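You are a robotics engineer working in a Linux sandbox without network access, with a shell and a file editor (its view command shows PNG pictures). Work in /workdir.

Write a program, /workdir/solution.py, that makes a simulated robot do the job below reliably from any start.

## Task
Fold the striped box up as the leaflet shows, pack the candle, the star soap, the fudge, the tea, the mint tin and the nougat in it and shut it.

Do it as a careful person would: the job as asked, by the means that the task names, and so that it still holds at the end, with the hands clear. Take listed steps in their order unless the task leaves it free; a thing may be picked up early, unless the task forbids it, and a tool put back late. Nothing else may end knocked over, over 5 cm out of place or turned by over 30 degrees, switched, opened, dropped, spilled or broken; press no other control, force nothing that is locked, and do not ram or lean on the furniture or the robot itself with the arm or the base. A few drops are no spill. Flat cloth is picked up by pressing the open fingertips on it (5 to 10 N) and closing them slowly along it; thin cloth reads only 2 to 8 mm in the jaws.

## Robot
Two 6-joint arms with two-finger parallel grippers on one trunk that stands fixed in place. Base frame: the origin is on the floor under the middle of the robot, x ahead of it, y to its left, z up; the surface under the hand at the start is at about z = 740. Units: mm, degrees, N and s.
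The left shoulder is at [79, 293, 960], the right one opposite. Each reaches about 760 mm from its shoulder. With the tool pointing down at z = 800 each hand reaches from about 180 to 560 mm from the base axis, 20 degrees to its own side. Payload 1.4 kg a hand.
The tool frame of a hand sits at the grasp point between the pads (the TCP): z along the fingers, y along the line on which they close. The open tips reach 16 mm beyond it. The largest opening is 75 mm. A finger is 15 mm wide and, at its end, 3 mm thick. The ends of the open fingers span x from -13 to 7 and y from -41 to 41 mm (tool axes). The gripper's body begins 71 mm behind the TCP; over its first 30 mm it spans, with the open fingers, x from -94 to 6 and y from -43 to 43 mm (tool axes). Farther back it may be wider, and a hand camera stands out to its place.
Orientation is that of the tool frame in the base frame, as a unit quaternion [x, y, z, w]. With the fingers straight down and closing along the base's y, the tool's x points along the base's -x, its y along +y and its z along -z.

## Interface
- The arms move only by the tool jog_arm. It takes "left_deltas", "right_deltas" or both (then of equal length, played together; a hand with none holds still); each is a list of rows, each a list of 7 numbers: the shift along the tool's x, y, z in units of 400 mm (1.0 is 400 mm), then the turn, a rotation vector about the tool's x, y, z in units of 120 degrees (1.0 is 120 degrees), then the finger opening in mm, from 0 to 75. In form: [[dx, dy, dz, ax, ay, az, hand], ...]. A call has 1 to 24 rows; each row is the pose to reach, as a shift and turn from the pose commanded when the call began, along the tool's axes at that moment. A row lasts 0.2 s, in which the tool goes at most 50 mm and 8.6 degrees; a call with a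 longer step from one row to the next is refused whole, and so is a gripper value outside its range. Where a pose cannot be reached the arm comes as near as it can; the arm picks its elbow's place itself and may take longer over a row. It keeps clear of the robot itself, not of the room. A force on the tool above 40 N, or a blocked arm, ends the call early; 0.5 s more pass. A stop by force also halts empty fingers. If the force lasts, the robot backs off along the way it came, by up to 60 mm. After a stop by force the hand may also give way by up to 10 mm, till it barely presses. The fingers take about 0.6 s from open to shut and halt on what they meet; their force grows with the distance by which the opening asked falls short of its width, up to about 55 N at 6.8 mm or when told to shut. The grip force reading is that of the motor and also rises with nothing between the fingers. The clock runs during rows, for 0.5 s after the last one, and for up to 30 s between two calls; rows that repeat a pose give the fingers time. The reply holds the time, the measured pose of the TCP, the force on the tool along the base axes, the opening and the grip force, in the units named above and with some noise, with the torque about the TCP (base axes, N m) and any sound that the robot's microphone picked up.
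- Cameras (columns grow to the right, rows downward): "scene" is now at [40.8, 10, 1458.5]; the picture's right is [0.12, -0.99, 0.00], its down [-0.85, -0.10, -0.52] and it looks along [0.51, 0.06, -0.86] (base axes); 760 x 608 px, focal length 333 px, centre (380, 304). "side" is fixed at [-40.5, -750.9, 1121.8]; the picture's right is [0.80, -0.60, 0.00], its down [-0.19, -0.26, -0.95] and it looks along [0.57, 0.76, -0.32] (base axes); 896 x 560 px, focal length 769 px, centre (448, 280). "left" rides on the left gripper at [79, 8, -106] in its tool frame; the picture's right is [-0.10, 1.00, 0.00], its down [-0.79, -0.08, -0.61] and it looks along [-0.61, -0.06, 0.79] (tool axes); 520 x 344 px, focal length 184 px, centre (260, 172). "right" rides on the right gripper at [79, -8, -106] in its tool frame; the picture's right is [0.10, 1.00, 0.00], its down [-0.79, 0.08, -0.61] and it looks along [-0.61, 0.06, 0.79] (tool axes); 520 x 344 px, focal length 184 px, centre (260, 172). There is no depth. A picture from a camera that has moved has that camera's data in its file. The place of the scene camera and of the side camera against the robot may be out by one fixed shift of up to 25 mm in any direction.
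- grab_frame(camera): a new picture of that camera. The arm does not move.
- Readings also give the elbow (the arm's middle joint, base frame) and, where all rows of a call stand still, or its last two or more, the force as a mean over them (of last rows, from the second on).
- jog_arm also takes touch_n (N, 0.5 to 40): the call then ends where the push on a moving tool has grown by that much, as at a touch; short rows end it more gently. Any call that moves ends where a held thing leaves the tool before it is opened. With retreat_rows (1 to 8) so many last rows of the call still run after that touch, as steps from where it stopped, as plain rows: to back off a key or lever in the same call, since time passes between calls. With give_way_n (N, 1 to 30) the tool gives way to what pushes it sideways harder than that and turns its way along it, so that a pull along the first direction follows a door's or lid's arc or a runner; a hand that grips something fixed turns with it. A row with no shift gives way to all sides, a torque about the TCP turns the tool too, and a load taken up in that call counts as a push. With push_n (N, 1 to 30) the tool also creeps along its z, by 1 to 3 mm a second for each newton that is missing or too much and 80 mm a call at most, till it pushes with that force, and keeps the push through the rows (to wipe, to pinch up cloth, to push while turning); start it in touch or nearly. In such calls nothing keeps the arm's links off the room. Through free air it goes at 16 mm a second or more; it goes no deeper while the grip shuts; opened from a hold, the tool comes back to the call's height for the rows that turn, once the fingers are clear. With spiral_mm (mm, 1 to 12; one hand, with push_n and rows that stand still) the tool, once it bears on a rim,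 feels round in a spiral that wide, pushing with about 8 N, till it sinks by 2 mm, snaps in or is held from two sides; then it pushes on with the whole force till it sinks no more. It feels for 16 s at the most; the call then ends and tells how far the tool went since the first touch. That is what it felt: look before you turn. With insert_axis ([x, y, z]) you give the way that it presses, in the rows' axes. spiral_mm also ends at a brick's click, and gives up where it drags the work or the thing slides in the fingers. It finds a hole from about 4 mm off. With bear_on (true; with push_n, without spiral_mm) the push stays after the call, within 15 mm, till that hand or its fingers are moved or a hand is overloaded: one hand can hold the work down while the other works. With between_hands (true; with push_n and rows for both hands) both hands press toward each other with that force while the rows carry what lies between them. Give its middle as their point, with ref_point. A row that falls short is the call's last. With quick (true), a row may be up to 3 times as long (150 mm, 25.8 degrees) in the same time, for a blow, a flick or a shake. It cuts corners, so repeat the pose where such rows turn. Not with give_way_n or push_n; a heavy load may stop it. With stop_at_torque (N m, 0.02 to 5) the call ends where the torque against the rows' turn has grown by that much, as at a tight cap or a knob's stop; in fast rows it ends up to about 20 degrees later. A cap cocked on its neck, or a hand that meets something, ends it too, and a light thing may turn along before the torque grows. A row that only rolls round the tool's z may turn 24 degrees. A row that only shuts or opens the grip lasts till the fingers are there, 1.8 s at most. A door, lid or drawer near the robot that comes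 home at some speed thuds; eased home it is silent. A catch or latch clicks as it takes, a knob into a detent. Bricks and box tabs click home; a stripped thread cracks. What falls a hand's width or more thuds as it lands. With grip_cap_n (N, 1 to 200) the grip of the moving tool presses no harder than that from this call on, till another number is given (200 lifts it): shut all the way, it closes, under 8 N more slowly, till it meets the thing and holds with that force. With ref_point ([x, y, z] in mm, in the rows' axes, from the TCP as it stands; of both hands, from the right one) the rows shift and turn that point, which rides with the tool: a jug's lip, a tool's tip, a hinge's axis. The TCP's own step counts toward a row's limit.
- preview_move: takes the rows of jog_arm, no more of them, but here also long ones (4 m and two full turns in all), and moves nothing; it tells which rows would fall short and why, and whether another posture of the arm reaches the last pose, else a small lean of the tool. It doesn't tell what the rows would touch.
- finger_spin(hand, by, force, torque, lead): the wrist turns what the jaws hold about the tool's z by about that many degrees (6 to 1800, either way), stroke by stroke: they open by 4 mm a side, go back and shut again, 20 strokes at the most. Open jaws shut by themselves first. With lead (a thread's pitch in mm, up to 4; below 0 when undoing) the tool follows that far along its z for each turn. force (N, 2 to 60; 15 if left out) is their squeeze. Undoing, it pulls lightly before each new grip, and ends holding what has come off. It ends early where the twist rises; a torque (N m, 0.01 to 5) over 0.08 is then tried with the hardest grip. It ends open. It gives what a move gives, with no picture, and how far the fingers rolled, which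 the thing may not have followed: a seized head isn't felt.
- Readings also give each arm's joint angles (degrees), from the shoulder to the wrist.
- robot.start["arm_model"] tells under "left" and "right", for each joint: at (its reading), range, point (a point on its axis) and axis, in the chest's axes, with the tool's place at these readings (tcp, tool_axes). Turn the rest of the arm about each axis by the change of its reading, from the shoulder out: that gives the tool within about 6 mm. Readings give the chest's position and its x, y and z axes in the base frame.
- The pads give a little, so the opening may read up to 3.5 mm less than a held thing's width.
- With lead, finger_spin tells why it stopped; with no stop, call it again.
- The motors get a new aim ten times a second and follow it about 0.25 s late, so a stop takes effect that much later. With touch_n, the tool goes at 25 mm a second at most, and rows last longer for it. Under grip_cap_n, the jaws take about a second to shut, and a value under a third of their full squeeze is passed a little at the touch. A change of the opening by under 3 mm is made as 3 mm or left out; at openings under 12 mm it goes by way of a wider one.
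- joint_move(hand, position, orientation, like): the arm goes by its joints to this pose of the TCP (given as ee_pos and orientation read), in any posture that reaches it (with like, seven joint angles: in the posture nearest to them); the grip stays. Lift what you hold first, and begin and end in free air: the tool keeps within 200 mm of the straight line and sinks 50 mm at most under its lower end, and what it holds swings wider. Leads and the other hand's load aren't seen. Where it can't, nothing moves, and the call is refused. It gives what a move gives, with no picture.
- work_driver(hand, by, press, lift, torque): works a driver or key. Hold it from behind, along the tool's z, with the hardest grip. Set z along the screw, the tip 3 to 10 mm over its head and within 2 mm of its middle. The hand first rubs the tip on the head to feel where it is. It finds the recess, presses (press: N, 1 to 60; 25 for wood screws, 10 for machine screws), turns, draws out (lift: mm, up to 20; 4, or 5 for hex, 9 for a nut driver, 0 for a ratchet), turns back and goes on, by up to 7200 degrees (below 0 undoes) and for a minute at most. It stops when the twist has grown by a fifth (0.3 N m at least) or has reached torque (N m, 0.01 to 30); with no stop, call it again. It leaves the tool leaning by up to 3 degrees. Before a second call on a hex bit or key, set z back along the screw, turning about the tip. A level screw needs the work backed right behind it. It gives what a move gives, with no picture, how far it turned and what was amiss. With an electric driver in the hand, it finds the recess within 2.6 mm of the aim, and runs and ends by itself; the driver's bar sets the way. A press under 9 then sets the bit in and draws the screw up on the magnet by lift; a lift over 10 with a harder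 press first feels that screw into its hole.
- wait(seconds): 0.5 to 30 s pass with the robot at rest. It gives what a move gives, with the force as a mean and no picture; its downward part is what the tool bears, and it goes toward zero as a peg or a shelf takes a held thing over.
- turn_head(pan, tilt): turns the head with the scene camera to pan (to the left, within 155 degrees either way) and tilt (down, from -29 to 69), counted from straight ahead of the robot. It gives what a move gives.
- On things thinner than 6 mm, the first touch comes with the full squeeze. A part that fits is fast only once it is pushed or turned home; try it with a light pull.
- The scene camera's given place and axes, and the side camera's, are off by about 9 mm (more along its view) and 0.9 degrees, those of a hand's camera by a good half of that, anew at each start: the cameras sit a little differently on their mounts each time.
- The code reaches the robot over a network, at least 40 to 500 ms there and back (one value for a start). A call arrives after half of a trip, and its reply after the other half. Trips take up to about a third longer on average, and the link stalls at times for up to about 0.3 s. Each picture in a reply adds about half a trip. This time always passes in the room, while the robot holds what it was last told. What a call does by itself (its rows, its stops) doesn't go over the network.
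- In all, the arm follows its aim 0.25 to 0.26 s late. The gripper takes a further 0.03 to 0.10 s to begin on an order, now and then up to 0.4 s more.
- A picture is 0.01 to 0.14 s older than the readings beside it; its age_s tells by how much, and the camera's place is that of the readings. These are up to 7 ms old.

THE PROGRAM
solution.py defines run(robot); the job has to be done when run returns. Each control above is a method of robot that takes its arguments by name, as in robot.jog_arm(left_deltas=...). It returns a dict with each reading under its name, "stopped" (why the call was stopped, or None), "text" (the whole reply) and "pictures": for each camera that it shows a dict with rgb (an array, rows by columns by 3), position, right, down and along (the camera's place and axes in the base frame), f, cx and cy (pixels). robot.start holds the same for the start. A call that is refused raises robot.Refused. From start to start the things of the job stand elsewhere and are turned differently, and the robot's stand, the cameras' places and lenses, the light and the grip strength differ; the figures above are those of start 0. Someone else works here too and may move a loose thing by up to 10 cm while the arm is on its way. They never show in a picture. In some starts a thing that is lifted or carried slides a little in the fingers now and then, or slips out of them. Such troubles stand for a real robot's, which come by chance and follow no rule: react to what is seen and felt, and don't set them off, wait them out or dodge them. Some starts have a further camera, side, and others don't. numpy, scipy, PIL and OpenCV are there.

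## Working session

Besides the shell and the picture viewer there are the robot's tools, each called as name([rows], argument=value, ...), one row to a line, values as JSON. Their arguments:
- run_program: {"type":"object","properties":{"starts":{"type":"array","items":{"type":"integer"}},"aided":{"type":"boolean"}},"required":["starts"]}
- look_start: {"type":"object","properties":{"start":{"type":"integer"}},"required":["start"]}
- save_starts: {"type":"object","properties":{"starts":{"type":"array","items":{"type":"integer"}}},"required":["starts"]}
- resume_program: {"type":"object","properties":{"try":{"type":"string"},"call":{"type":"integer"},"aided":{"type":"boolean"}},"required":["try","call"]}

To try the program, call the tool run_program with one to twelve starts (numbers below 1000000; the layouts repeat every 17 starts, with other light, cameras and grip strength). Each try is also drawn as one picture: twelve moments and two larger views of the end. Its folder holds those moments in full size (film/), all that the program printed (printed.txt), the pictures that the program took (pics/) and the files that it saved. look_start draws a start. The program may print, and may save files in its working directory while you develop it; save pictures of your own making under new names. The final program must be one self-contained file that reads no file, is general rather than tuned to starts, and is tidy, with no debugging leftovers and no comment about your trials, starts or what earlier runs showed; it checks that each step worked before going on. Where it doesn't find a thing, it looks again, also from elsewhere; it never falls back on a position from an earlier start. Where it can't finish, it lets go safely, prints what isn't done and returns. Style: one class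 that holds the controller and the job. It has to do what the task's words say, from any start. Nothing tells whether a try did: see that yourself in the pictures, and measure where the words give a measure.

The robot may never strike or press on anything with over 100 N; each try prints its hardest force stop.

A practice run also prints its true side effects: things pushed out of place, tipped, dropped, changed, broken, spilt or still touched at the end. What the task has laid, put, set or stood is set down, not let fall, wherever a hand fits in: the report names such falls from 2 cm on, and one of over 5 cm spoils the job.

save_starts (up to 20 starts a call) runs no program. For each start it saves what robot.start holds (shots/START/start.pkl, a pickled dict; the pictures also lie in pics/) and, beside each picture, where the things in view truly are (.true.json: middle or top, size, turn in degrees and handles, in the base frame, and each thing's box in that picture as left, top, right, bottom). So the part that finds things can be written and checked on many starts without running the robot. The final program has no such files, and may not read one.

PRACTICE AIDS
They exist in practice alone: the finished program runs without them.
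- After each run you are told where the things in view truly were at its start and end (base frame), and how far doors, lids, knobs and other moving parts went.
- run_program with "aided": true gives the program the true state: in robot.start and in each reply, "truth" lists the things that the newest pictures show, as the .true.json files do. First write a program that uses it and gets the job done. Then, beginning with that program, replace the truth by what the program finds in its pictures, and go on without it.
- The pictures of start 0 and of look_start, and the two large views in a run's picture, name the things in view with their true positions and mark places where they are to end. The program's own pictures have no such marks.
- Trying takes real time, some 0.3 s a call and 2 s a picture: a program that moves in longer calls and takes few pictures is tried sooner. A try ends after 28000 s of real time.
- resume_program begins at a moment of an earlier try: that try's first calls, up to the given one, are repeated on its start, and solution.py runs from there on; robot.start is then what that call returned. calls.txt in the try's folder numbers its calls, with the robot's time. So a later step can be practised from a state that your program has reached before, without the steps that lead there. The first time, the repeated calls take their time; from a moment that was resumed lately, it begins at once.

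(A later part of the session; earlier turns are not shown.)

```bash
cd /workdir/dev && cat setup.py
```

```text
from sight import *

MAP_CORNER, MAP_SIZE, MAP_CELL = np.array([0, -800]), (900, 1500), 3
PARKED = {"left": (280, 280, 980), "right": (250, -520, 980)}
MIDDLE = np.array([0.0, 60.0, 0.0])
U, V = np.array([1.0, 0, 0]), np.array([0, 1.0, 0])
SIGN = {"near": 1, "far": -1, "front": -1, "back": 1}
# Points of a hand, and how far each must keep from the robot's base plate.
HAND = np.array([(x, y, z, 37) for x in (-94, 6) for y in (-43, 43) for z in (-60, -100)] + [(90, 0, -120, 29), (-44, 0, -166, 45), (0, 0, 16, 29)], float)
# Balls that fill a hand.
BALLS = np.array([(-5, 0, 8, 13), (-12, 0, -30, 24), (-26, 0, -72, 39), (-59, 0, -80, 49), (80, 0, -120, 26), (35, 0, -128, 12), (-48, 0, -130, 36)], float)


def towards(degrees):
    return np.array([cos(degrees), sin(degrees), 0])


def wrap(degrees):
    return (degrees + 180) % 360 - 180


def stance(camera, lean=0, way=0):
    """Fingers down with the camera at a heading, then leaned so that the fingers point towards another heading."""
    return rot(towards(way - 90), lean) @ aim(-UP, towards(camera))


def stand(middle, yaw):
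    return pose([*middle[:2], TABLE], rot("z", yaw)) @ pose(-MIDDLE)


def course(*stops):
    """Stands of the box, close together, from the first stop through the others."""
    found = [stops[0]]
    for start, stop in zip(stops, stops[1:]):
        start, stop = start @ pose(MIDDLE), stop @ pose(MIDDLE)
        count = steps(start, stop, 14, 5)
        found += [blend(start, stop, (i + 1) / count) @ pose(-MIDDLE) for i in range(count)]
    return found


def disc(radius):
    return cv2.getStructuringElement(cv2.MORPH_ELLIPSE, (2 * radius + 1,) * 2)


class Setup(Sight):
    # Free moves

    def reachable(self, h, T, margin=3):
        C, q = self.command(h, T, np.zeros(3))
        if self.margin(h, q) < margin:
            return False
        plate = np.linalg.norm(np.maximum(apply(C, HAND[:, :3])[:, ::2] - (150, 865), 0), axis=1)
        parts = apply(T, HAND[:, :3])
        return (plate > HAND[:, 3]).all() and self.room(parts - np.outer(0.5 * (parts[:, 2] - TABLE), U), self.clear) > 12

    def gap(self, left, right):
        """How much room there is between the two arms with the hands at these poses."""
        balls = []
        for h, T in zip(HANDS, (left, right)):
            C, joints, axes = self.chain(h, self.command(h, T, np.zeros(3))[1])
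            motor, forearm = joints[4] + np.outer((45, 0, -67), axes[4]), np.linspace(joints[3], joints[2], 6)
            balls.append((np.r_[apply(C, BALLS[:, :3]), motor, forearm], np.r_[BALLS[:, 3], 36, 36, 37, 53, [40] * 5]))
        (a, ra), (b, rb) = balls
        return (np.linalg.norm(a[:, None] - b, axis=2) - ra[:, None] - rb).min()

    def leeway(self, h, T, card):
        """How far a hand at this pose is from the card and from the other arm."""
        radii = BALLS[:, 3] + (BALLS[:, 2] > -30) * self.grip[h] * 0.3
        hands = {**self.goal, h: T}
        return min((np.linalg.norm(apply(T, BALLS[:, :3])[:, None] - card, axis=2).min(1) - radii).min(), self.gap(*map(hands.get, HANDS)))

    def swing(self, h, T, grip=None, rest=1):
        """Takes a hand to a true pose by its joints, round the box and the other arm."""
        card = np.zeros((1, 3)) if self.box is None else apply(self.box, self.footprint())
        start, back, up, home = self.goal[h], pose([0, 0, -50]), pose(UP * 60), pose(PARKED[h], DOWN)
        wanted = min(self.leeway(h, start, card) - 3, self.leeway(h, T, card) - 3, 20)
        best = -np.inf, None
        for stops in [], [start @ back], [T @ back], [up @ start], [up @ T], [start @ back, T @ back], [up @ start, up @ T], [home], [start @ back, home, T @ back]:
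            path = self.arc(h, [start, *stops, T])
            least = min(self.leeway(h, P, card) for P in path) - 100 * sum(not self.reachable(h, P, 1) for P in path)
            best = max(best, (least, path), key=lambda item: item[0])
            if least > wanted:
                break
        else:
            self.say("tight swing", h, best[0], wanted)
        self.move(h, best[1], grip, step=47, turn=8.3, rest=rest)

    def rise(self, h, height, **options):
        lift = TABLE + height - apply(self.goal[h], [0, 0, 16])[2]
        if lift > 1:
            self.move(h, pose(UP * lift) @ self.goal[h], **options)

    def park(self, h):
        if np.linalg.norm(self.goal[h][:3, 3] - PARKED[h]) > 60:
            self.rise(h, 85)
            self.swing(h, pose(PARKED[h], DOWN), rest=0)

    def go(self, h, path, **options):
        """A move in the frame of the box."""
        return self.move(h, [self.box @ T for T in ([path] if isinstance(path, np.ndarray) else path)], **options)

    def here(self, h):
        return inv(self.box) @ self.goal[h]

    def tip(self, h):
        return apply(self.hand(h), [0, 0, 16])

    def approach(self, h, T, height=85, grip=None):
        """Brings a hand high over a pose that is given in the frame of the box."""
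        self.rise(h, height)
        self.swing(h, self.box @ pose(UP * max(height - apply(T, [0, 0, 16])[2], 0)) @ T, grip=grip)

    def press(self, h, T, force, **options):
        """Sets the fingertips down with a force, correcting the height by how far the hand really sinks."""
        self.move(h, T, step=15)
        for _ in range(4):
            self.move(h, T, force=-UP * force, rest=1, **options)
            gap = max(self.tip(h)[2] - apply(T, [0, 0, 16])[2] + 0.15 * force, (self.force(h)[2] - force - 7) / 2.3)
            if abs(gap) < 1.2:
                break
            T = pose(UP * gap) @ T
        return T

    def hold_down(self, h, T, force, height=85):
        self.approach(h, T, height, grip=0)
        return self.press(h, self.box @ T, force)

    def let_up(self, h, height=85):
        self.move(h, [self.hand(h), pose(UP * 8) @ self.hand(h)], force=[self.load[h] * UP, 0 * UP])
        self.rise(h, height)

    def withdraw(self, h, height=85):
        """After a stop: draws the hand back along its fingers while it opens, and takes it up."""
        self.move(h, self.goal[h] @ pose([0, 0, -30]), grip=[min(self.grip[h] + 20, 75)], step=6, grip_cap_n=200)
        self.rise(h, height)

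    def grasp(self, name, spot, fingers, camera, angles=(), tilt=0):
        """The pose that pinches a panel with the fingertips at a spot; spot and directions are those of the flat blank."""
        T = frames({**self.angles, **dict(angles)})[name]
        return T @ place([*spot, 0], rot("z", tilt) @ aim(fingers, camera), (-3.5, 0, 16))

    def pinch(self, h, T, height=85, opening=40, force=25):
        """Brings the open fingers down along themselves over a panel, and shuts them on it."""
        before = T @ pose([0, 0, -30])
        self.approach(h, before, height, grip=opening)
        self.go(h, [before, T], step=15, rest=1)
        self.go(h, T, grip=0, rest=4, grip_cap_n=force)
        self.rep("pinched", h)
        if not 0.4 < self.state[h + "_width"] < 9:
            raise Trouble(f"the {h} hand didn't get the card")

    def release(self, h, height=85, opening=20):
        self.move(h, self.goal[h], grip=opening, rest=2, grip_cap_n=200)
        self.move(h, self.goal[h] @ pose([0, 0, -30]), step=15)
        self.rise(h, height, rest=1)

    # Finding the box

    def survey(self):
        """With both arms out of the way, finds the flat blank and charts the table."""
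        for h in HANDS:
            self.park(h)
        for pan, tilt in (-10, 60), (-25, 55), (10, 55):
            if abs(np.subtract(self.state["head pan, tilt"], (pan, tilt))).max() > 2:
                self.call("turn_head", pan=pan, tilt=tilt)
            view = self.look("scene")
            fit = self.find_blank(view)
            if fit:
                self.box = level(self.camera(view) @ inv(fit["C"]))
                self.stands.append(self.box)
                self.note_sighting(view, fit)
                self.chart(view)
                return view
        raise Trouble("the flat box wasn't found")

    def locate(self, h, free=None, loose=12):
        """Updates the box's place, and the free angles, from a picture."""
        view = self.look(h)
        C = inv(self.box) @ self.camera(view)
        pivot = apply(inv(self.box), self.tip(h)) * [1, 1, 0] if h in HANDS else np.zeros(3)
        spread = (loose, loose, 1, 0.3, 0.3, loose / 4)
        asked, free = free or {}, {name: 3 for name, angle in self.angles.items() if abs(angle) > 4} | (free or {})
        guesses = [self.angles] + [{**self.angles, name: self.angles[name] + way * doubt} for name, doubt in asked.items() if doubt > 7 for way in (-1, 1)]
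        fits = [self.fit(view, C, angles, spread, free, pivot, (22, 14, 9, 6, 4, 3, 3)) for angles in guesses]
        if max(fit["share"] for fit in fits) < 0.85:
            fits += [self.fit(view, self.search(view, C, angles, 48, 9), angles, spread, free, pivot) for angles in guesses]
        fit = max(fits, key=lambda fit: fit["count"] * fit["share"] ** 2)
        moved = C @ inv(fit["C"])
        self.say("  see", h, f"{fit['share']:.2f}", fit["count"], apply(moved, pivot) - pivot, f"{heading(moved[:3, 0]):.1f}",
                 *(f"{self.short(k)} {self.angles[k]:.0f}>{fit['angles'][k]:.0f}~{fit['sigma'][k]:.0f}({self.tang().get(k, 999):.0f})" for k in asked))
        if fit["share"] < 0.6 or fit["count"] < 25:
            return None
        self.box = level(self.box @ moved) if self.box[2, 2] > 0.99 else self.box @ moved
        self.angles = fit["angles"]
        return fit

    def calibrate(self, posts):
        """Looks at the flat blank from several hand poses; the arms' readings are some degrees off until then."""
        for h, (x, y, z, *turn) in posts:
            T = place([x, y, TABLE + z], stance(*turn))
            if not self.reachable(h, T):
                continue
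            self.park(HANDS[h == "left"])
            self.swing(h, T, grip=75, rest=2)
            view = self.look(h)
            known = sum(seen["camera"] == h for seen, *_ in self.sightings)
            C = self.search(view, inv(self.box) @ self.camera(view), {}, 48 if known else 96, 6 if known else 12)
            fit = self.fit(view, C, {}, (30, 30, 20, 5, 5, 5), reaches=(20, 14, 9, 6, 4, 3, 3))
            if fit["share"] > 0.8 and fit["count"] > 50:
                self.note_fingertips(view)
                self.note_sighting(view, fit)
                self.adjust()
            else:
                self.say("cal skipped", h, fit["share"], fit["count"])

    # Room on the table

    def chart(self, view):
        """Maps the table's front edge, the distance from all that stands on it (free) and from all but the board (clear)."""
        chroma, lit = (self.from_above(view, image, MAP_CORNER, MAP_SIZE, scale=MAP_CELL) for image in (view["chroma"], self.beside_arms(view)))
        table = ((np.linalg.norm(chroma, axis=2) < 0.06) & (lit > 0.5)).astype(np.uint8)
        table = cv2.morphologyEx(table, cv2.MORPH_OPEN, disc(1))
        card, board = np.zeros_like(table), np.zeros_like(table)
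        for *_, outline in PANELS.values():
            cv2.fillPoly(card, [self.cells(apply(self.box, np.c_[outline, np.zeros(len(outline))]))[:, ::-1]], 1)
        span = slice(*self.cells([(0, -500), (0, 150)])[:, 1])
        self.edge = MAP_CORNER[0] + MAP_CELL * np.percentile(table[:, span].argmax(0), 35)
        taken = ((table == 0) & (cv2.dilate(card, disc(4)) == 0) & (lit > 0.5)).astype(np.uint8)
        wood = (chroma[..., 0] - chroma[..., 1] > 0.2) & (lit > 0.5)
        for mask in taken, wood:
            mask[:self.cells([(self.edge + 12, 0)])[0, 0]] = 0
        self.board = self.find_board(wood)
        cv2.fillPoly(board, [self.cells(self.board)[:, ::-1]], 1)
        taken = cv2.morphologyEx(cv2.morphologyEx(taken, cv2.MORPH_OPEN, disc(2)), cv2.MORPH_CLOSE, disc(4)) & (1 - cv2.dilate(board, disc(9)))
        self.free, self.clear = (cv2.distanceTransform(1 - mask, cv2.DIST_L2, 3) * MAP_CELL for mask in (taken | board, taken))

    def beside_arms(self, view):
        """Where a picture is lit and shows neither arm."""
        C, lit = self.camera(view), view["lit"].copy()
        for h in HANDS:
            joints = self.chain(h, view["joints"][h])[1]
            for point in np.linspace(joints[:-1], joints[1:], 12).reshape(-1, 3):
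                cv2.circle(lit, project(view, C, point).astype(int), int(75 * view["f"] / max((point - C[:3, 3]) @ C[:3, 2], 100)), 0, -1)
        return lit

    @staticmethod
    def find_board(wood):
        """The corners of the board that the treats lie on."""
        wood = cv2.morphologyEx(cv2.morphologyEx(wood.astype(np.uint8), cv2.MORPH_OPEN, disc(1)), cv2.MORPH_CLOSE, disc(3))
        boxes = [cv2.minAreaRect(outline) for outline in cv2.findContours(wood, cv2.RETR_EXTERNAL, cv2.CHAIN_APPROX_SIMPLE)[0]]
        if not boxes:
            raise Trouble("the board wasn't found")
        best = min(boxes, key=lambda box: np.linalg.norm(np.sort(box[1]) * MAP_CELL - (145, 245)))
        return MAP_CORNER + MAP_CELL * cv2.boxPoints(best)[:, ::-1]

    @staticmethod
    def cells(points):
        return np.round((np.asarray(points)[..., :2] - MAP_CORNER) / MAP_CELL).astype(np.int32)

    def room(self, points, chart=None):
        """How far the nearest of the points is from what stands on the table."""
        chart = self.free if chart is None else chart
        cells = np.clip(self.cells(points), 0, np.array(chart.shape) - 1)
        return chart[cells[..., 0], cells[..., 1]].min(-1)

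    def footprint(self):
        placed = frames(self.angles)
        return np.array([apply(placed[name], point) for name, point in zip(RIM[0][::3], RIM[1][::3])])

    def berths(self, yaws, wish, pads):
        """Stands at the last of the yaws, the best first: near the wish, with room at all yaws and the pads on the table."""
        spots = np.stack(np.meshgrid(np.arange(280, 540, 8), np.arange(-400, -40, 8), [0]), -1).reshape(-1, 3)
        points = np.r_[self.footprint(), pads] - MIDDLE
        room = np.min([self.room(spots[:, None] + points @ rot("z", yaw).T) for yaw in yaws], 0)
        over = self.edge + 10 - spots[:, 0] - ((pads - MIDDLE) @ rot("z", yaws[-1]).T)[:, 0].min()
        cost = np.linalg.norm(spots[:, :2] - wish[:2], axis=1) + 30 * np.maximum(18 - room, 0) + 30 * np.maximum(over, 0)
        return [stand(spots[i], yaws[-1]) for i in np.argsort(cost) if room[i] > 3 and over[i] < 8]

    # Moving the box

    def way(self, h, paths, box):
        """The first of these ways, given in the frame of the box, that the hand can go from above; or None."""
        for path in paths:
            lifted = [pose(UP * max(85 - apply(T, [0, 0, 16])[2], 15)) @ T for T in (path[0], path[-1])]
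            if all(self.reachable(h, box @ T) for T in lifted + path[::-3] + path[:1]):
                return path
        return None

    def bring(self, needs, pads=(), wish=None):
        """Sees to it that the box stands where the hands can go their ways, and returns one way for each need.

        A need is a hand with ways to choose from; pads are points of the box that have to be over the table."""
        pads = np.array([(u, v, 0) for u in (-65, 65) for v in (-60, 60)] + [*pads], float)
        fits = lambda box: all(self.way(h, paths, box) is not None for h, paths in needs)
        handles = [end for end in ("near", "far") if self.angles[end + " side"] > 60]
        for _ in range(7):
            middle, yaw, points = apply(self.box, MIDDLE), heading(self.box[:3, 0]), apply(self.box, np.r_[pads, self.footprint()])
            straight = abs(wrap(yaw - 180)) < 6 or not handles
            if straight and points[:len(pads), 0].min() > self.edge and self.room(points) > 8 and fits(self.box):
                if wish is None or np.linalg.norm(middle[:2] - wish) < 30:
                    return [self.way(h, paths, self.box) for h, paths in needs]
            berths = self.berths([180 if handles else yaw], middle if wish is None else wish, pads)
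            shifts = lambda slack: [pose(slack * np.array(way)) for way in ((1, -1, 0), (-1, 0, 0), (0, 1, 0))]
            goal = next((box for slack in (14, 5) for box in berths[:500] if all(fits(shift @ box) for shift in shifts(slack))), None)
            self.say("bring", middle, yaw, goal is not None and apply(goal, MIDDLE), self.edge, self.room(points))
            if goal is None:
                raise Trouble("there is no place for the box where the hands can work on it")
            wish = None
            if handles:
                self.carry(handles, goal, pads[:4])
            else:
                self.slide(goal)
        raise Trouble("the box couldn't be brought to its place")

    def slide(self, goal):
        """Slides the flat blank with a fingertip."""
        stands = course(self.box, goal)
        reach = heading(self.box[:3, 3] - self.arm["right"]["base"]) - heading(self.box[:3, 0])
        tries = (place([*spot, CARD], stance(reach + camera, lean, reach)) for lean in (0, 15, 28, 40)
                 for spot in ((0, 50), (50, 50), (-50, 50), (0, 150), (0, -40)) for camera in (180, 90, 270))
        T = next((T for T in tries if (self.box @ T)[0, 3] > self.edge + 30 and all(self.way("right", [[T]], box) for box in (self.box, goal))), None)
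        if T is None:
            raise Trouble("the flat box is out of reach")
        self.park("left")
        T = inv(self.box) @ self.hold_down("right", T, 9, 60)
        pull = 2.7 * unit(goal[:3, 3] - self.box[:3, 3] + 1e-9) - 9 * UP
        self.move("right", [box @ T for box in stands[1:]], force=[pull] * len(stands[1:]), rest=2)
        self.let_up("right", 60)
        self.survey()

    def carry(self, handles, goal, pads):
        """Pinches an upright side and takes the box as far towards the goal as that one hold allows."""
        stands, footprint = course(self.box, goal), self.footprint()
        rooms = [self.room(apply(box, footprint)) for box in stands]
        if min(rooms) < min(rooms[0], 6):
            yaws = np.linspace(0, wrap(180 - heading(self.box[:3, 0])), 9) + heading(self.box[:3, 0])
            for pivot in self.berths(yaws, apply(self.box, MIDDLE), pads / 3)[:1]:
                stands = course(self.box, stand(apply(pivot, MIDDLE), yaws[0]), pivot, goal)
        holds = [self.grasp(end + " side", (SIGN[end] * 126, 0), -SIGN[end] * U, camera * V, {end + " side": side})
                 for side in (90, 105, 75) for end in handles for camera in (1, -1)]
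        good = lambda T: next((i for i, box in enumerate(stands) if self.way("right", [[T]], box) is None), len(stands))
        T = max(holds, key=good)
        stands = stands[:good(T)]
        if len(stands) < 2:
            raise Trouble("the box can't be taken by its side")
        self.park("left")
        self.pinch("right", T, opening=50)
        self.move("right", [box @ T for box in stands[1:]], rest=2)
        self.box = stands[-1]
        self.release("right", 100)
        self.locate("right", loose=10)
```

```bash
cd /workdir/dev && cat fold.py
```

```text
from setup import *


def rest_angle(folded):
    """A crease keeps about this much of the angle that it was folded to."""
    return 0.65 * max(folded - 13, 0)


def over_fold(wanted):
    return wanted / 0.65 + 13


class Fold(Setup):
    def follow(self, h, path, grips=None, pushes=None, limit=12):
        """Goes along poses in the box's frame, pushing harder wherever the soft arm has been held back."""
        extra = np.zeros(3)
        for i, T in enumerate(path):
            push = self.box[:3, :3] @ pushes[i] if pushes else 0
            self.go(h, T, grip=grips and grips[i:i + 1], force=push + extra, step=7)
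            _, points, axes = self.chain(h, self.solve(h, self.goal[h]))
            goal = apply(self.goal[h], [0, 0, 16])
            levers = np.cross(axes, goal - points)
            give = levers.T @ (levers / STIFFNESS[:, None]) / 1000
            extra = extra + 0.6 * np.linalg.solve(give + 0.5 * np.eye(3), goal - self.tip(h))
            extra *= min(1, limit / np.linalg.norm(extra))
            self.rep(f"follow {i} {self.box[:3, :3].T @ self.load[h]}", h)

    def stroke(self, h, crease, out, length, R, start, most=None, roll=42):
        """One fingertip stands on the card while the other finger takes a panel's edge up.

        A low panel is pried up by rolling the hand; a steeper one is then pushed over, to the angle given."""
        axis = np.cross(out, UP)
        inset = min(67 - length * cos(start), 60)
        foot = crease - out * inset + UP * CARD
        hand = lambda lean, width: about(foot, axis, lean) @ place(foot + out * width / 2, R)
        span = lambda lean, angle: inset * cos(lean) + length * cos(angle - lean) if angle - lean < 90 else inset * sin(angle) / sin(angle - lean)
        stuck = lambda lean: lean + np.degrees(np.arcsin(min(sin(start) + inset / length * sin(lean), max(sin(70), sin(start)))))
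        width, flat, force = span(0, start), start < 6, 24 if start < 40 else 14
        down = about(foot + out * width / 2, axis, -2 * flat) @ hand(0, width) @ pose([0, 0, 0.7 * flat])
        ready = down if flat else hand(0, 73)
        self.go(h, [pose(UP * 70) @ ready, pose(UP * (length * sin(start) + 12)) @ ready], grip=75, grip_cap_n=200)
        lift = inv(self.box) @ self.press(h, self.box @ ready, 0.7 * force) @ inv(ready)
        if flat:
            self.go(h, lift @ down, force=-UP * 7, grip=width, rest=3, grip_cap_n=20)
        self.go(h, lift @ down, force=-UP * force, grip=width - (8 if start < 40 else 2), rest=4 if start < 40 else 1, grip_cap_n=5 if start < 40 else 8)
        turns = [(lean, stuck(lean)) for lean in np.arange(3, (18 if most else roll) + 1, 3)]
        bite = [8 * (start < 40)] * len(turns)
        if most:
            upright = turns[-1][0], max(turns[-1][1], 92)
            turns += [*np.linspace(turns[-1], upright, 6)[1:], *np.linspace(upright, (roll, most), 9)[1:]]
            bite += [0] * 13
        widths = [span(*step) for step in turns]
        path = [lift @ hand(lean, w) for (lean, _), w in zip(turns, widths)]
        count = len(turns) - 8 * bool(most)
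        self.go(h, path[:count], force=[-UP * force] * count, grip=list(np.subtract(widths, bite)[:count]))
        if most:
            self.go(h, path[count:], force=[-UP * 14] * 8, grip=widths[count:], rest=10 if start > 55 else 1, grip_cap_n=20)
        self.rep(f"stroke {start:.0f} {most}", h)
        self.go(h, path[-2::-2] + [lift @ hand(0, 73)], force=-UP * 8, grip=[min(w + 8, 75) for w in widths[-2::-2]] + [75], grip_cap_n=200)
        self.go(h, [lift @ pose(UP * 3) @ hand(0, 73), pose(UP * 70) @ hand(0, 73), self.lookout(crease, out, R, most or 0)], force=[0 * UP] * 3, rest=1)

    @staticmethod
    def lookout(crease, out, R, angle):
        """From where the hand's camera sees a panel's edge well: a steep panel is seen from farther inside."""
        return place(crease - out * (70 if angle > 100 else 0) + UP * 85, R)

    @staticmethod
    def stroke_ways(crease, out, cameras):
        """The outermost poses of the strokes on a panel, for each way of turning the hand."""
        return [[about(crease - out * inset, np.cross(out, UP), roll) @ place(crease + out * (reach - inset), aim(-UP, camera))
                 for inset, reach, roll in ((15, 36, 0), (15, 25, 42), (60, 10, 42), (60, 10, 42), (60, 36, 0))] for camera in cameras]

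    def pry(self, name, crease, out, length, cameras, wanted, target):
        """Strokes a panel up from the table till it stays at the wanted angle; target gives each stroke's end."""
        most = None
        for count in range(14):
            before = self.box
            way, = self.bring([("right", self.stroke_ways(crease, out, cameras))], [crease + out * (length * cos(self.angles[name]) + 8)])
            if not count or before is not self.box:
                self.approach("right", self.lookout(crease, out, way[0][:3, :3], 2 * self.angles[name]), grip=75)
                self.locate("right", {name: 4})
            start = self.angles[name]
            if start > wanted:
                return
            most, roll = target(start, most)
            try:
                self.stroke("right", crease, out, length, way[0][:3, :3], start, most, roll)
            except Trouble:
                self.withdraw("right")
                self.approach("right", self.lookout(crease, out, way[0][:3, :3], most or 0), grip=75)
            self.angles[name] = max(rest_angle(most - 10), start) if most else start + 12
            if most and most > 145:
                self.angles.update({ear: -10 for ear in PANELS if PANELS[ear][0] == name})
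            self.locate("right", {name: 15})
            if self.angles[name] > wanted:
                return
        raise Trouble(f"the {name} didn't come up")

    def raise_side(self, end):
        target = lambda start, last: (None if start < 30 else 130 if start < 55 else 152 if start < 72 else min(max(last or 0, 157) + 5, 172), 42)
        self.pry(end + " side", U * SIGN[end] * 91, U * SIGN[end], 52, (V, -V), 87.5, target)

    def turn_ear(self, name, path, most):
        """Pinches an ear from above, turns it round its crease and lets it set."""
        rest = rest_angle(most)
        self.pinch("right", path[0], 75)
        self.go("right", path[1:], rest=16)
        self.rep("twisted")
        self.go("right", path[-2:-min(int(19 * (most - rest) / (most - self.angles[name])), 19) - 2:-1])
        self.angles[name] = rest
        self.release("right", 90)

    def ear_ways(self, end, row, most):
        name, s = f"{end} {row} ear", SIGN[end]
        spot = s * (126 if row == "front" else 129), SIGN[row] * 106
        return [[self.grasp(name, spot, -s * U, -s * SIGN[row] * V, {name: turn, end + " side": side}) for turn in np.linspace(self.angles[name] + lead, most, 20)]
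                for side in (89, 99, 80) for lead in (0, 10, 20)]

    def holder_ways(self, end, row):
        """How the left hand can hold the box while the right one folds this ear."""
        if row == "back":
            return [[self.grasp("front", (-50 * SIGN[end], -98), V, U, dict(front=front), tilt)] for front in (90, 75) for tilt in (0, 12, 24)]
        if end == "near":
            return [self.inner_wall_path(-66, [0], tilt) for tilt in (0, 12)]
        return [[self.grasp("near side", (126, -25), -U, -V, {"near side": 88}, -tilt)] for tilt in (15, 25, 33)]

    def fold_ear(self, end, row, wanted, least):
        name, most = f"{end} {row} ear", over_fold(wanted)
        for _ in range(3):
            if self.angles[name] > least:
                return
            hold, path = self.bring([("left", self.holder_ways(end, row)), ("right", self.ear_ways(end, row, most))])
            self.approach("right", place([-SIGN[end] * -60, 90, 0], stance(0)), 95)
            self.pinch("left", hold[0], force=14)
            self.turn_ear(name, path, most)
            self.locate("right", {name: 15, end + " side": 8}, 4)
            self.release("left")
            most += max(wanted - self.angles[name], 0)
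        raise Trouble(f"the {name} didn't fold")

    def bend_inner_wall(self):
        """Takes the inner wall off the table, so that it can be pinched."""
        self.park("left")
        self.pry("inner", np.array([40, -126.4, 0]), -V, 50.4, (U,), 40, lambda start, _: (None, 42) if start < 27 else (105, 24))

    def inner_wall_path(self, u, fronts, tilt):
        """Poses that hold the inner wall, leaning outward, while the front wall stands at these angles."""
        return [self.grasp("inner", (u, -160), V, U, dict(front=front, top=0, inner=55 - 0.45 * front), tilt) for front in fronts]

    @staticmethod
    def roll_course():
        """For the left hand, as it pushes the front wall up to the ears, takes the inner wall over them and straddles both:
        where its inner fingertip goes, how the hand leans, how far it is open and how it pushes."""
        polar = lambda radius, angle: radius * np.array([cos(angle), sin(angle)])
        stages = [(34, 50, 22, 0), (44, 55, 22, 0), (54, 60, 22, 20), (65, 63, 20, 40), (74, 65, 16, 46), (80, 68, 12, 46), (80, 80, 8, 46),
                  (80, 92, 4, 46), (80, 104, 0, 42), (80, 116, 0, 36), (81, 128, 0, 31), (83, 140, 0, 25), (86, 152, 0, 19), (89, 164, 0, 14)]
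        return [((74, 52), 22, 0, 0 * UP)] + [
            (polar(55, front) + polar(27, front + bend), lean, width,
             np.array([0, sin(front + bend) * (bend < 100), cos(front + bend)]) * np.interp(front + bend, (90, 160), (0, 3.5)))
            for front, bend, lean, width in stages]

    def roll_ways(self):
        return [[place([u, -69.5 - out, up], rot("y", tilt) @ stance(0, lean, 90), (0, -width / 2 - 1.5, 16)) for (out, up), lean, width, _ in self.roll_course()]
                for tilt, u in ((0, 0), (12, 0), (20, 10), (24, 20))]

    def lift_front_wall(self):
        hold, lift, roll = self.bring([("right", [[place([u, 15, CARD], stance(0, 32, 270))] for u in (40, 0)]),
                                       ("left", [self.inner_wall_path(0, np.linspace(0, 68, 13), tilt) for tilt in (0, 12, 22)]), ("left", self.roll_ways())])
        self.hold_down("right", hold[0], 22)
        self.pinch("left", lift[0], force=14)
        self.go("left", lift[1:], step=8, rest=10)
        self.rep("lifted", "left")
        self.go("left", lift[-2:6:-1], step=8)
        self.release("left", 110)
        self.rep("released", "left")
        return roll

    def roll_inner_wall(self, path):
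        *_, widths, pushes = zip(*self.roll_course())
        self.approach("left", path[0], 110, grip=0)
        self.go("left", path[0], step=20)
        self.follow("left", path[1:], list(widths[1:]), pushes[1:])
        self.look("left")

    def prepare_work(self):
        for h in HANDS:
            self.sync(h)
        view = self.survey()
        self.calibrate([("right", post) for post in ((330, -380, 170, 270), (300, -260, 150, 180), (340, -140, 130, 100))]
                       + [("left", post) for post in ((320, 60, 170, 90, 10, 270), (300, 0, 140, 170, 20, 300), (400, -40, 130, 60, 25, 315))])
        self.chart(view)
        first = min(("near", "far"), key=lambda end: -SIGN[end] * (self.box[:3, 0] @ unit([1, 0.5, 0])))
        out = U * SIGN[first]
        self.bring([("right", self.stroke_ways(out * 91, out, (V, -V)))], [out * 151], (385, -255))
        self.calibrate([("left", post) for post in ((330, -110, 80, 40, 38, 305), (420, -60, 80, 215, 38, 315), (400, 90, 170, 100), (330, -90, 90, 125, 18, 305))]
                       + [("right", post) for post in ((380, -120, 80, 180, 30, 90), (280, -150, 70, 95, 25, 180), (420, -220, 70, 270, 35, 0),
                                                       (360, -380, 80, 180, 25, 270), (290, -300, 70, 270, 20, 180), (430, -260, 60, 100))])
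        return first
```

```bash
cd /workdir/dev && cat lid.py && cat pack.py && cat dev2.py
```

```text
from fold import *


def tipped(degrees):
    """Tips the box forward over the foot of its front wall."""
    return about([0, -70.25, 0], U, degrees)


class Lid(Fold):
    def twist_panel(self, name, path, most, height=75):
        """Pinches a panel's end, turns it round its crease and lets it set."""
        rest = rest_angle(most)
        self.pinch("right", path[0], height)
        self.go("right", path[1:], rest=10)
        self.rep("twisted")
        held = self.state["right_width"] > 0.4
        self.go("right", path[-2:-min(int((len(path) - 1) * (most - rest) / (most - self.angles[name])), len(path) - 1) - 2:-1])
        self.angles[name] = rest
        self.release("right", height + 15)
        return held

    def fold_back_ear(self, end):
        name, s = end + " back ear", SIGN[end]
        stops = [[place([-s * u, -73, 22], stance(camera, 35, 90))] for u in (65, 50) for camera in (0, 30, -30)]
        stop, path = self.bring([("left", stops), ("right", self.ear_ways(end, "back", 154))])
        self.approach("left", pose(-8 * V) @ stop[0], grip=0)
        self.go("left", [pose(-8 * V) @ stop[0], stop[0]], step=20)
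        self.twist_panel(name, path, 154)
        self.locate("right", {name: 15}, 6)
        self.go("left", pose(-8 * V) @ self.here("left"))
        self.rise("left", 85)

    def hold_front(self):
        """The left hand takes the box by its front wall."""
        holds = [[place([u, -67, 24], rot("y", tilt) @ stance(0), (-3.5, 0, 16))] for u, tilt in ((55, 24), (20, 24), (0, 15))]
        self.pinch("left", self.way("left", holds, self.box)[0], force=40)

    def tow(self, *needs, tilt=0, yaws=(180, 165, 150, 195)):
        """With the left hand on the front wall, takes the box to where the right one can go one way of each need."""
        hold, footprint = self.here("left"), self.footprint()
        base = np.array([(u, v, 0) for u in (-65, 65) for v in (-60, 60)])

        def ways(box):
            low = apply(box, footprint)
            if self.reachable("left", box @ hold) and self.room(low[low[:, 2] < TABLE + 60]) > 8 and apply(box, base)[:, 0].min() > self.edge:
                fits = lambda T: self.reachable("right", box @ T) and self.gap(box @ hold, box @ T) > 10
                found = [next((path for path in paths if all(map(fits, [path[0] @ pose([0, 0, -45]), *path[::-2], path[0]]))), None) for paths in needs]
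                return None if any(path is None for path in found) else found

        for _ in range(3):
            if abs(self.box[2, 1] - sin(tilt)) < 0.1 and ways(self.box):
                self.move("left", self.goal["left"], force=-UP * 8)
                return ways(self.box)
            stands = [pose([x, y, TABLE], rot("z", yaw)) @ tipped(tilt) for x in range(280, 481, 20) for y in range(-260, -59, 20) for yaw in yaws]
            stands.sort(key=lambda box: steps(self.box, box, 1, 0.5))
            slack = [pose(shift) for shift in ((0, 0, 0), (10, -10, 0), (-10, 0, 0), (0, 10, 0))]
            goal = next((box for box in stands if all(ways(shift @ box) for shift in slack)), None)
            if goal is None:
                raise Trouble("there is no place for the box where the hands can work on it")
            self.say("tow", goal[:2, 3], heading(goal[:3, 0]))
            self.park("right")
            self.move("left", goal @ hold, force=[0 * UP], step=14, turn=4, rest=1)
            self.box = goal
        raise Trouble("the box couldn't be brought to its place")

    def both(self, paths, **options):
        """Moves the hands together along poses, close to one another, in the frame of the box."""
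        plans = {h: self.plan(h, [self.box @ T for T in path], step=48, turn=8.4)[0] for h, path in paths.items()}
        self.play(plans, **options)

    def raise_back_wall(self):
        hold = lambda back, tilt: self.grasp("flap", (-30, 280), -V, U, dict(back=back), tilt)
        backs = np.arange(0, 95, 2)
        path, = self.tow([[tipped(max(40 - back, 0)) @ hold(back, tilt) for back in backs] for tilt in (0, -15, -30)])
        left = [tipped(40 - back) @ self.here("left") for back in backs[:21]]
        self.approach("right", path[0] @ pose([0, 0, -50]), 260, grip=50)
        self.go("left", left[::-2], rest=1)
        self.pinch("right", path[0], 230, opening=50)
        self.both(dict(left=left, right=path[:21]))
        self.go("right", path[21:], force=[-4 * self.box[:3, :3] @ T[:3, 2] for T in path[21:]], rest=8)
        self.look("right"); self.rep("upright")
        self.go("right", path[-2:19:-1])
        self.angles.update({"back": 33, "lid": 2, "near back ear": 86, "far back ear": 86})
        self.release("right", 0, 40)

    def crease_wing(self, end, most=154):
        name, s = end + " wing", SIGN[end]
        ways = [[self.grasp(name, (s * 124, 221), -V, -s * U, {name: turn}, -s * tilt) for turn in np.linspace(self.angles[name], most, 22)] for tilt in (25, 15)]
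        path, = self.tow(ways, tilt=25, yaws=(150, 135, 120))
        self.twist_panel(name, path, most, 0)

    def crease_flap(self, most=136):
        back = self.angles["back"]
        twists = [[self.grasp("flap", (25 + 1.4 * tilt, 282), -V, U, dict(flap=turn, back=np.interp(turn, (0, most), (back, 12))), tilt)
                   for turn in np.linspace(self.angles["flap"], most, 20)] for tilt in (0, -12)]
        path, = self.tow(twists)
        self.twist_panel("flap", path, most, 0)

    @staticmethod
    def lid_pose(back, lid, along, lean, width):
        """The right hand with its front finger on the outside of the lid, so far along from the hinge."""
        spot = apply(frames(dict(back=back, lid=lid))["lid"], [0, 122.5 + along, -1])
        return place(spot, stance(0, lean, 270), (-3.5, width / 2 + 3, 16))

    @staticmethod
    def lid_course():
        """Up from under the lid, over, and down till the wings are in and the rear finger stands behind the back wall."""
        stops = [(8, 0, 120, 45, 0), (45, 0, 120, 45, 0), (90, 0, 118, 35, 0), (90, 40, 118, 35, 0), (90, 45, 66, 35, 75), (90, 65, 66, 35, 75)]
        return [stage for a, b in zip(stops, stops[1:]) for stage in np.linspace(a, b, 9)[:-1]] + stops[-1:]

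    @staticmethod
    def guide_pose(v, z):
        return place([0, v, z], stance(0, 45, 90), (-3.5, -3, 16))

    def shut_needs(self):
        return [("left", [[self.guide_pose(*spot) for spot in ((-80, 35), (-100, 84), (-52, 80), (-52, 80))]]),
                ("right", [[self.lid_pose(*stage) for stage in self.lid_course()] + [self.lid_pose(90, 90, 70, 14, 75)]])]

    def shut_lid(self):
        stages = self.lid_course()
        path, widths = [self.lid_pose(*stage) for stage in stages], [stage[-1] for stage in stages]
        see = lambda tag, h="right": (self.look("side"), self.rep(tag, h))
        self.approach("left", self.guide_pose(-80, 35), grip=0)
        self.go("left", [self.guide_pose(-80, 35), self.guide_pose(-70.5, 35)], step=20)
        self.swing("right", self.box @ pose([0, 45, 40]) @ path[0], grip=0)
        self.go("right", [pose(35 * V) @ path[0], path[0]], step=20, grip_cap_n=200)
        for lo, hi in (1, 9), (9, 17), (17, 25), (25, 33), (33, 41):
            self.go("right", path[lo:hi], grip=widths[lo:hi], step=12, rest=1)
            see(f"lid {hi}")
        self.rep("stop", "left")
        self.go("left", [self.guide_pose(-100, 40), self.guide_pose(-100, 84)], step=20)
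        self.look("left"); see("ready", "left")
        self.go("left", [self.guide_pose(-66, 84), self.guide_pose(-52, 80)], step=6, rest=1)
        self.look("left"); see("pushed", "left")
        self.both(dict(left=[self.guide_pose(*spot) for spot in np.linspace((-52, 80), (-56, 70), 6)],
                       right=[self.lid_pose(*stage) for stage in np.linspace(stages[-1], (90, 77, 68, 25, 75), 6)]))
        self.look("left"); see("entered", "left")
        self.go("left", self.guide_pose(-100, 75), step=15)
        self.go("right", [self.lid_pose(*stage) for stage in np.linspace((90, 77, 68, 25, 75), (90, 90, 70, 14, 75), 6)], force=-UP * 6, rest=3)
        self.look("left"); see("down")
from lid import *
from collections import namedtuple
from itertools import product

BOARD = 9.0
# Width between the fingers, height, coloured area of the top, corners (0: round), place in the box, and the bounds of its colour.
Treat = namedtuple("Treat", "width height area corners slot low high")
TREATS = {"candle": Treat(37, 20, 750, 0, (-43, 28), (0.9, -0.3), (9, 9)),
          "star soap": Treat(26, 18, 980, 5, (43, 28), (0.08, -9), (0.43, -0.38)),
          "fudge": Treat(26, 19, 1220, 2, (0, 31), (0.44, -9), (0.95, -0.3)),
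          "tea": Treat(38, 20, 1100, 4, (-43, -24), (-9, -9), (-0.45, -0.2)),
          "mint tin": Treat(39, 18, 720, 0, (43, -24), (-9, 0.38), (-0.12, 9)),
          "nougat": Treat(24, 18, 1050, 2, (0, -26), (0.3, 0.13), (0.9, 9))}
Find = namedtuple("Find", "foot across")


def treat_hold(name, foot, camera, lean, tilt=0):
    """The pose that holds a treat which stands at a point, the star by two of its notches; the hand leans to its camera's side."""
    grip = foot + 13 * UP + 10 * (TREATS[name].corners == 5) * towards(camera)
    return place(grip, rot(towards(camera), tilt) @ stance(camera, lean, camera + 180), (-2, 0, 9))


class Pack(Lid):
    def in_box(self, point):
        return (abs(apply(inv(self.box), point)[:2]) < (88, 68)).all()

    def ground(self, point):
        """The height of what a treat stands on at this place."""
        on_board = cv2.pointPolygonTest(self.board.astype(np.float32), tuple(map(float, point[:2])), False) > 0
        return TABLE + (CARD if self.in_box(point) else BOARD if on_board else 0)

    def spot(self, view, name):
        """Where a picture shows a treat, by the colour and size of its top; or None."""
        treat, C, rgb = TREATS[name], self.camera(view), blur(view["rgb"], 0.7)
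        colour, light = np.log(rgb[..., ::2] / rgb[..., 1:2]) - self.tint[view["camera"]][0], rgb.max(2)
        mask = ((colour > treat.low) & (colour < treat.high)).all(2) & (light > 0.2 * self.tint[view["camera"]][1])
        count, labels, stats, _ = cv2.connectedComponentsWithStats(cv2.dilate(mask.astype(np.uint8), disc(1)))
        best = 0.55, None
        for label in np.nonzero(stats[1:, 4] > 50)[0] + 1:
            blob = mask & (labels == label)
            top = (blob & (light > 0.75 * np.percentile(light[blob], 75))).astype(np.uint8)
            outline = max(cv2.findContours(cv2.morphologyEx(top, cv2.MORPH_CLOSE, disc(2)), cv2.RETR_EXTERNAL, cv2.CHAIN_APPROX_NONE)[0], key=len)[:, 0]
            sight, z = rays(view, C, outline), TABLE + BOARD
            if sight[:, 2].max() > -0.2 or outline.min() < 2 or (outline > 2 * view["centre"] - 2).any():
                continue
            for _ in range(2):
                points = C[:3, 3] + sight * (z + treat.height - C[2, 3]) / sight[:, 2:]
                z = self.ground(points.mean(0))
            hull = cv2.convexHull(points[:, :2].astype(np.float32))
            shape = cv2.moments(hull)
            miss = abs(np.log(shape["m00"] / treat.area + 1e-9))
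            middle = np.array([shape["m10"], shape["m01"]]) / max(shape["m00"], 1)
            if miss < best[0] and min(np.linalg.norm(middle - centre) for centre in (self.board.mean(0), self.box[:2, 3])) < 260:
                if treat.corners == 5:
                    across = np.angle((((points[:, :2] - middle) @ (1, 1j)) ** 5).sum(), deg=True) / 5 + 90
                else:
                    _, (a, b), turn = cv2.minAreaRect(hull)
                    across = turn + 90 * (a > b)
                best = miss, Find(np.r_[middle, z], across)
        return best[1]

    def note_treats(self, camera):
        """Takes a picture, keeps the places of the treats that it shows and returns their names."""
        view = self.look(camera)
        found = {name: find for name in TREATS if (find := self.spot(view, name))}
        self.treats.update(found)
        self.say("  treats", camera, *(f"{n[:3]}{f.foot[:2] - self.truth.get(n, dict(centre=[0, 0]))['centre'][:2]}" for n, f in found.items()))
        return found

    def seek(self, name):
        """Looks for a treat from the head, and then with the left hand from above the board and the box."""
        self.park("left")
        if name in self.note_treats("scene"):
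            return
        for middle in self.board.mean(0), self.box[:2, 3]:
            outward = heading(middle - self.arm["left"]["base"][:2])
            for turn in 180, 110, 250:
                T = place([*middle, TABLE + 150] - 60 * towards(outward), stance(outward + turn, 20, outward))
                if self.reachable("left", T):
                    self.swing("left", T, grip=75)
                    if name in self.note_treats("left"):
                        return
        raise Trouble(f"the {name} wasn't found")

    @staticmethod
    def drop_way(name, lean, tilt=0):
        """From above down into a treat's place in the box."""
        T = treat_hold(name, np.r_[TREATS[name].slot, CARD + 0.5], 270, lean, tilt)
        return [pose(UP * 68) @ T, T]

    def treat_ways(self, name):
        """How the left hand takes a treat where it lies, and how it sets it down in the box."""
        foot, across = self.treats[name]
        homeward = heading(self.arm["left"]["base"] - foot)
        headings = across + 90 + np.arange(0, 360, 360 / (TREATS[name].corners or 24))
        for tilt, lean in product((0, 10, -10, 20, -20), (20, 26, 32, 38, 43)):
            put = self.drop_way(name, lean, tilt)
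            for camera in sorted(headings, key=lambda camera: abs(wrap(camera - homeward + 25))):
                T = treat_hold(name, foot, camera, lean, tilt)
                take = [pose(UP * 25) @ T @ pose([0, 0, -50]), pose(UP * 25) @ T, T]
                if all(self.reachable("left", P) for P in take + [self.box @ P for P in put]):
                    return take, put
        raise Trouble(f"the {name} is out of reach")

    def fetch(self, name):
        width = TREATS[name].width
        take, put = self.treat_ways(name)
        for _ in range(4):
            self.swing("left", take[0], grip=62)
            if name not in self.note_treats("left"):
                raise Trouble(f"the {name} isn't where it was")
            take, put = self.treat_ways(name)
            if steps(self.goal["left"], take[0], 15, 20) == 1:
                break
        self.locate("scene", {"back": 6}, 6)
        self.move("left", take, step=15, rest=1)
        self.move("left", take[-1], grip=0, rest=6, grip_cap_n=15)
        self.rep("gripped " + name, "left")
        if abs(self.state["left_width"] - width) > 8:
            raise Trouble(f"the {name} wasn't gripped")
        self.carrying = True
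        self.move("left", take[1::-1], step=20)
        self.swing("left", self.box @ put[0])
        self.go("left", put[1], step=12, rest=1)
        self.rep("put", "left")
        self.carrying = False
        self.go("left", put[1], grip=self.state["left_width"] + 8, rest=2, grip_cap_n=200)
        self.go("left", put[0], step=20, rest=1)
        self.note_treats("left")
        t = self.truth[name]; self.say("  lies", apply(inv(pose(self.truth["striped box"]["centre"], rot("z", self.truth["striped box"]["yaw"]))), t["centre"]), t["tilt"], t["yaw"], self.tb())

    def pack(self, name):
        for _ in range(5):
            try:
                self.fetch(name)
            except Trouble as trouble:
                self.say("trouble", trouble)
                self.carrying = False
                self.withdraw("left", 70)
                self.seek(name)
            if self.in_box(self.treats[name].foot):
                return
import glob,pickle,os,sys,time,traceback
import numpy as np
from sight import *
np.set_printoptions(precision=1,suppress=True,linewidth=220)
TN={'right side':'near side','left side':'far side','right front ear':'near front ear','left front ear':'far front ear','right back ear':'near back ear','left back ear':'far back ear','front wall':'front','wall top':'top','inner wall':'inner','back wall':'back','lid':'lid','lid flap':'flap','right lid wing':'near wing','left lid wing':'far wing'}
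SH=lambda k:''.join(w[0] for w in k.split()) if ' ' in k else k
def dev(Base):
  class Dev(Base):
    def __init__(s,robot,resume=None):
        s.log=[]; s.n=0; s.clicks=0; s.carrying=False; s.treats={}; s.truth={}; s.f=open('log.txt','a'); s.robot=robot; s.state=robot.start
        if resume: s.__dict__.update(pickle.load(open(glob.glob('/workdir/runs/%s/%s.state'%tuple(resume.split(':')))[0],'rb')))
        else: super().__init__(robot)
        s.upd(robot.start)
    def keep(s,name):
        s.say('KEEP',name,s.n,time.strftime('%H:%M:%S'))
        pickle.dump({k:v for k,v in s.__dict__.items() if k not in('robot','log','f','state')},open(f'{name}.state','wb'))
    def say(s,*a): print(f"{s.n} {s.state['t']:.0f}s",*[f'{x:.1f}' if isinstance(x,float) and abs(x)>=1.01 else x for x in a],file=s.f,flush=True)
    def upd(s,r):
        for t in r.get('truth',[]): s.truth[t['name'].replace('striped box ','')]=t
    def call(s,name,**k):
        try: r=super().call(name,**k)
        except s.robot.Refused as e: s.say('REFUSED',name,e); raise
        s.n+=1; s.upd(r)
        extra=[l for l in r['text'].split('\n') if not l.startswith(('left_','right_','chest','head','t:','taken','stops so far')) and 'joints allow' not in l]
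        if extra: s.say('   #',str(extra)[:150])
        s.log.append(dict(name=name,n=s.n,pic=r.get('pictures'),state={a:b for a,b in s.state.items() if a not in('pictures','truth','text')},ang=s.tang(),box=s.box,angles=dict(s.angles),tb=s.truth.get('striped box')))
        return r
    def save(s): pickle.dump((s.log,{k:getattr(s,k,None) for k in ('offset','mount','head','tint','arm','free','clear','board','edge')}),open('log.pkl','wb'))
    def short(s,k): return SH(k)
    def tang(s): return {TN.get(k,k):t['now'] for k,t in s.truth.items() if 'now' in t}
    def ta(s): return ' '.join(f'{SH(k)}={v:.0f}' for k,v in s.tang().items() if abs(v)>1.5)
    def tb(s):
        t=s.truth.get('striped box'); return t and f"[{t['centre'][0]:.0f} {t['centre'][1]:.0f} {t['centre'][2]-741:.0f} y{t['yaw']:.0f} t{t['tilt']}]"
    def rep(s,tag,h='right'):
        tip=apply(inv(s.box),s.tip(h)); G=apply(s.here(h),[0,0,16])
        s.say(tag,'tip',tip,'e',tip-G,'F',(s.box[:3,:3].T@s.force(h)).round(),'w',s.state[h+'_width'],s.state[h+'_grasp_force'],s.ta(),s.tb())
  return Dev
def runner(Base,job,resume=None):
    def run(robot):
        b=dev(Base)(robot,resume)
        try: job(b)
        except Exception: b.say(' | '.join(l.strip()[-110:] for l in traceback.format_exc().split('\n') if 'File' in l or l[:1].isalpha())[-520:])
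        finally: b.save()
    return run
```

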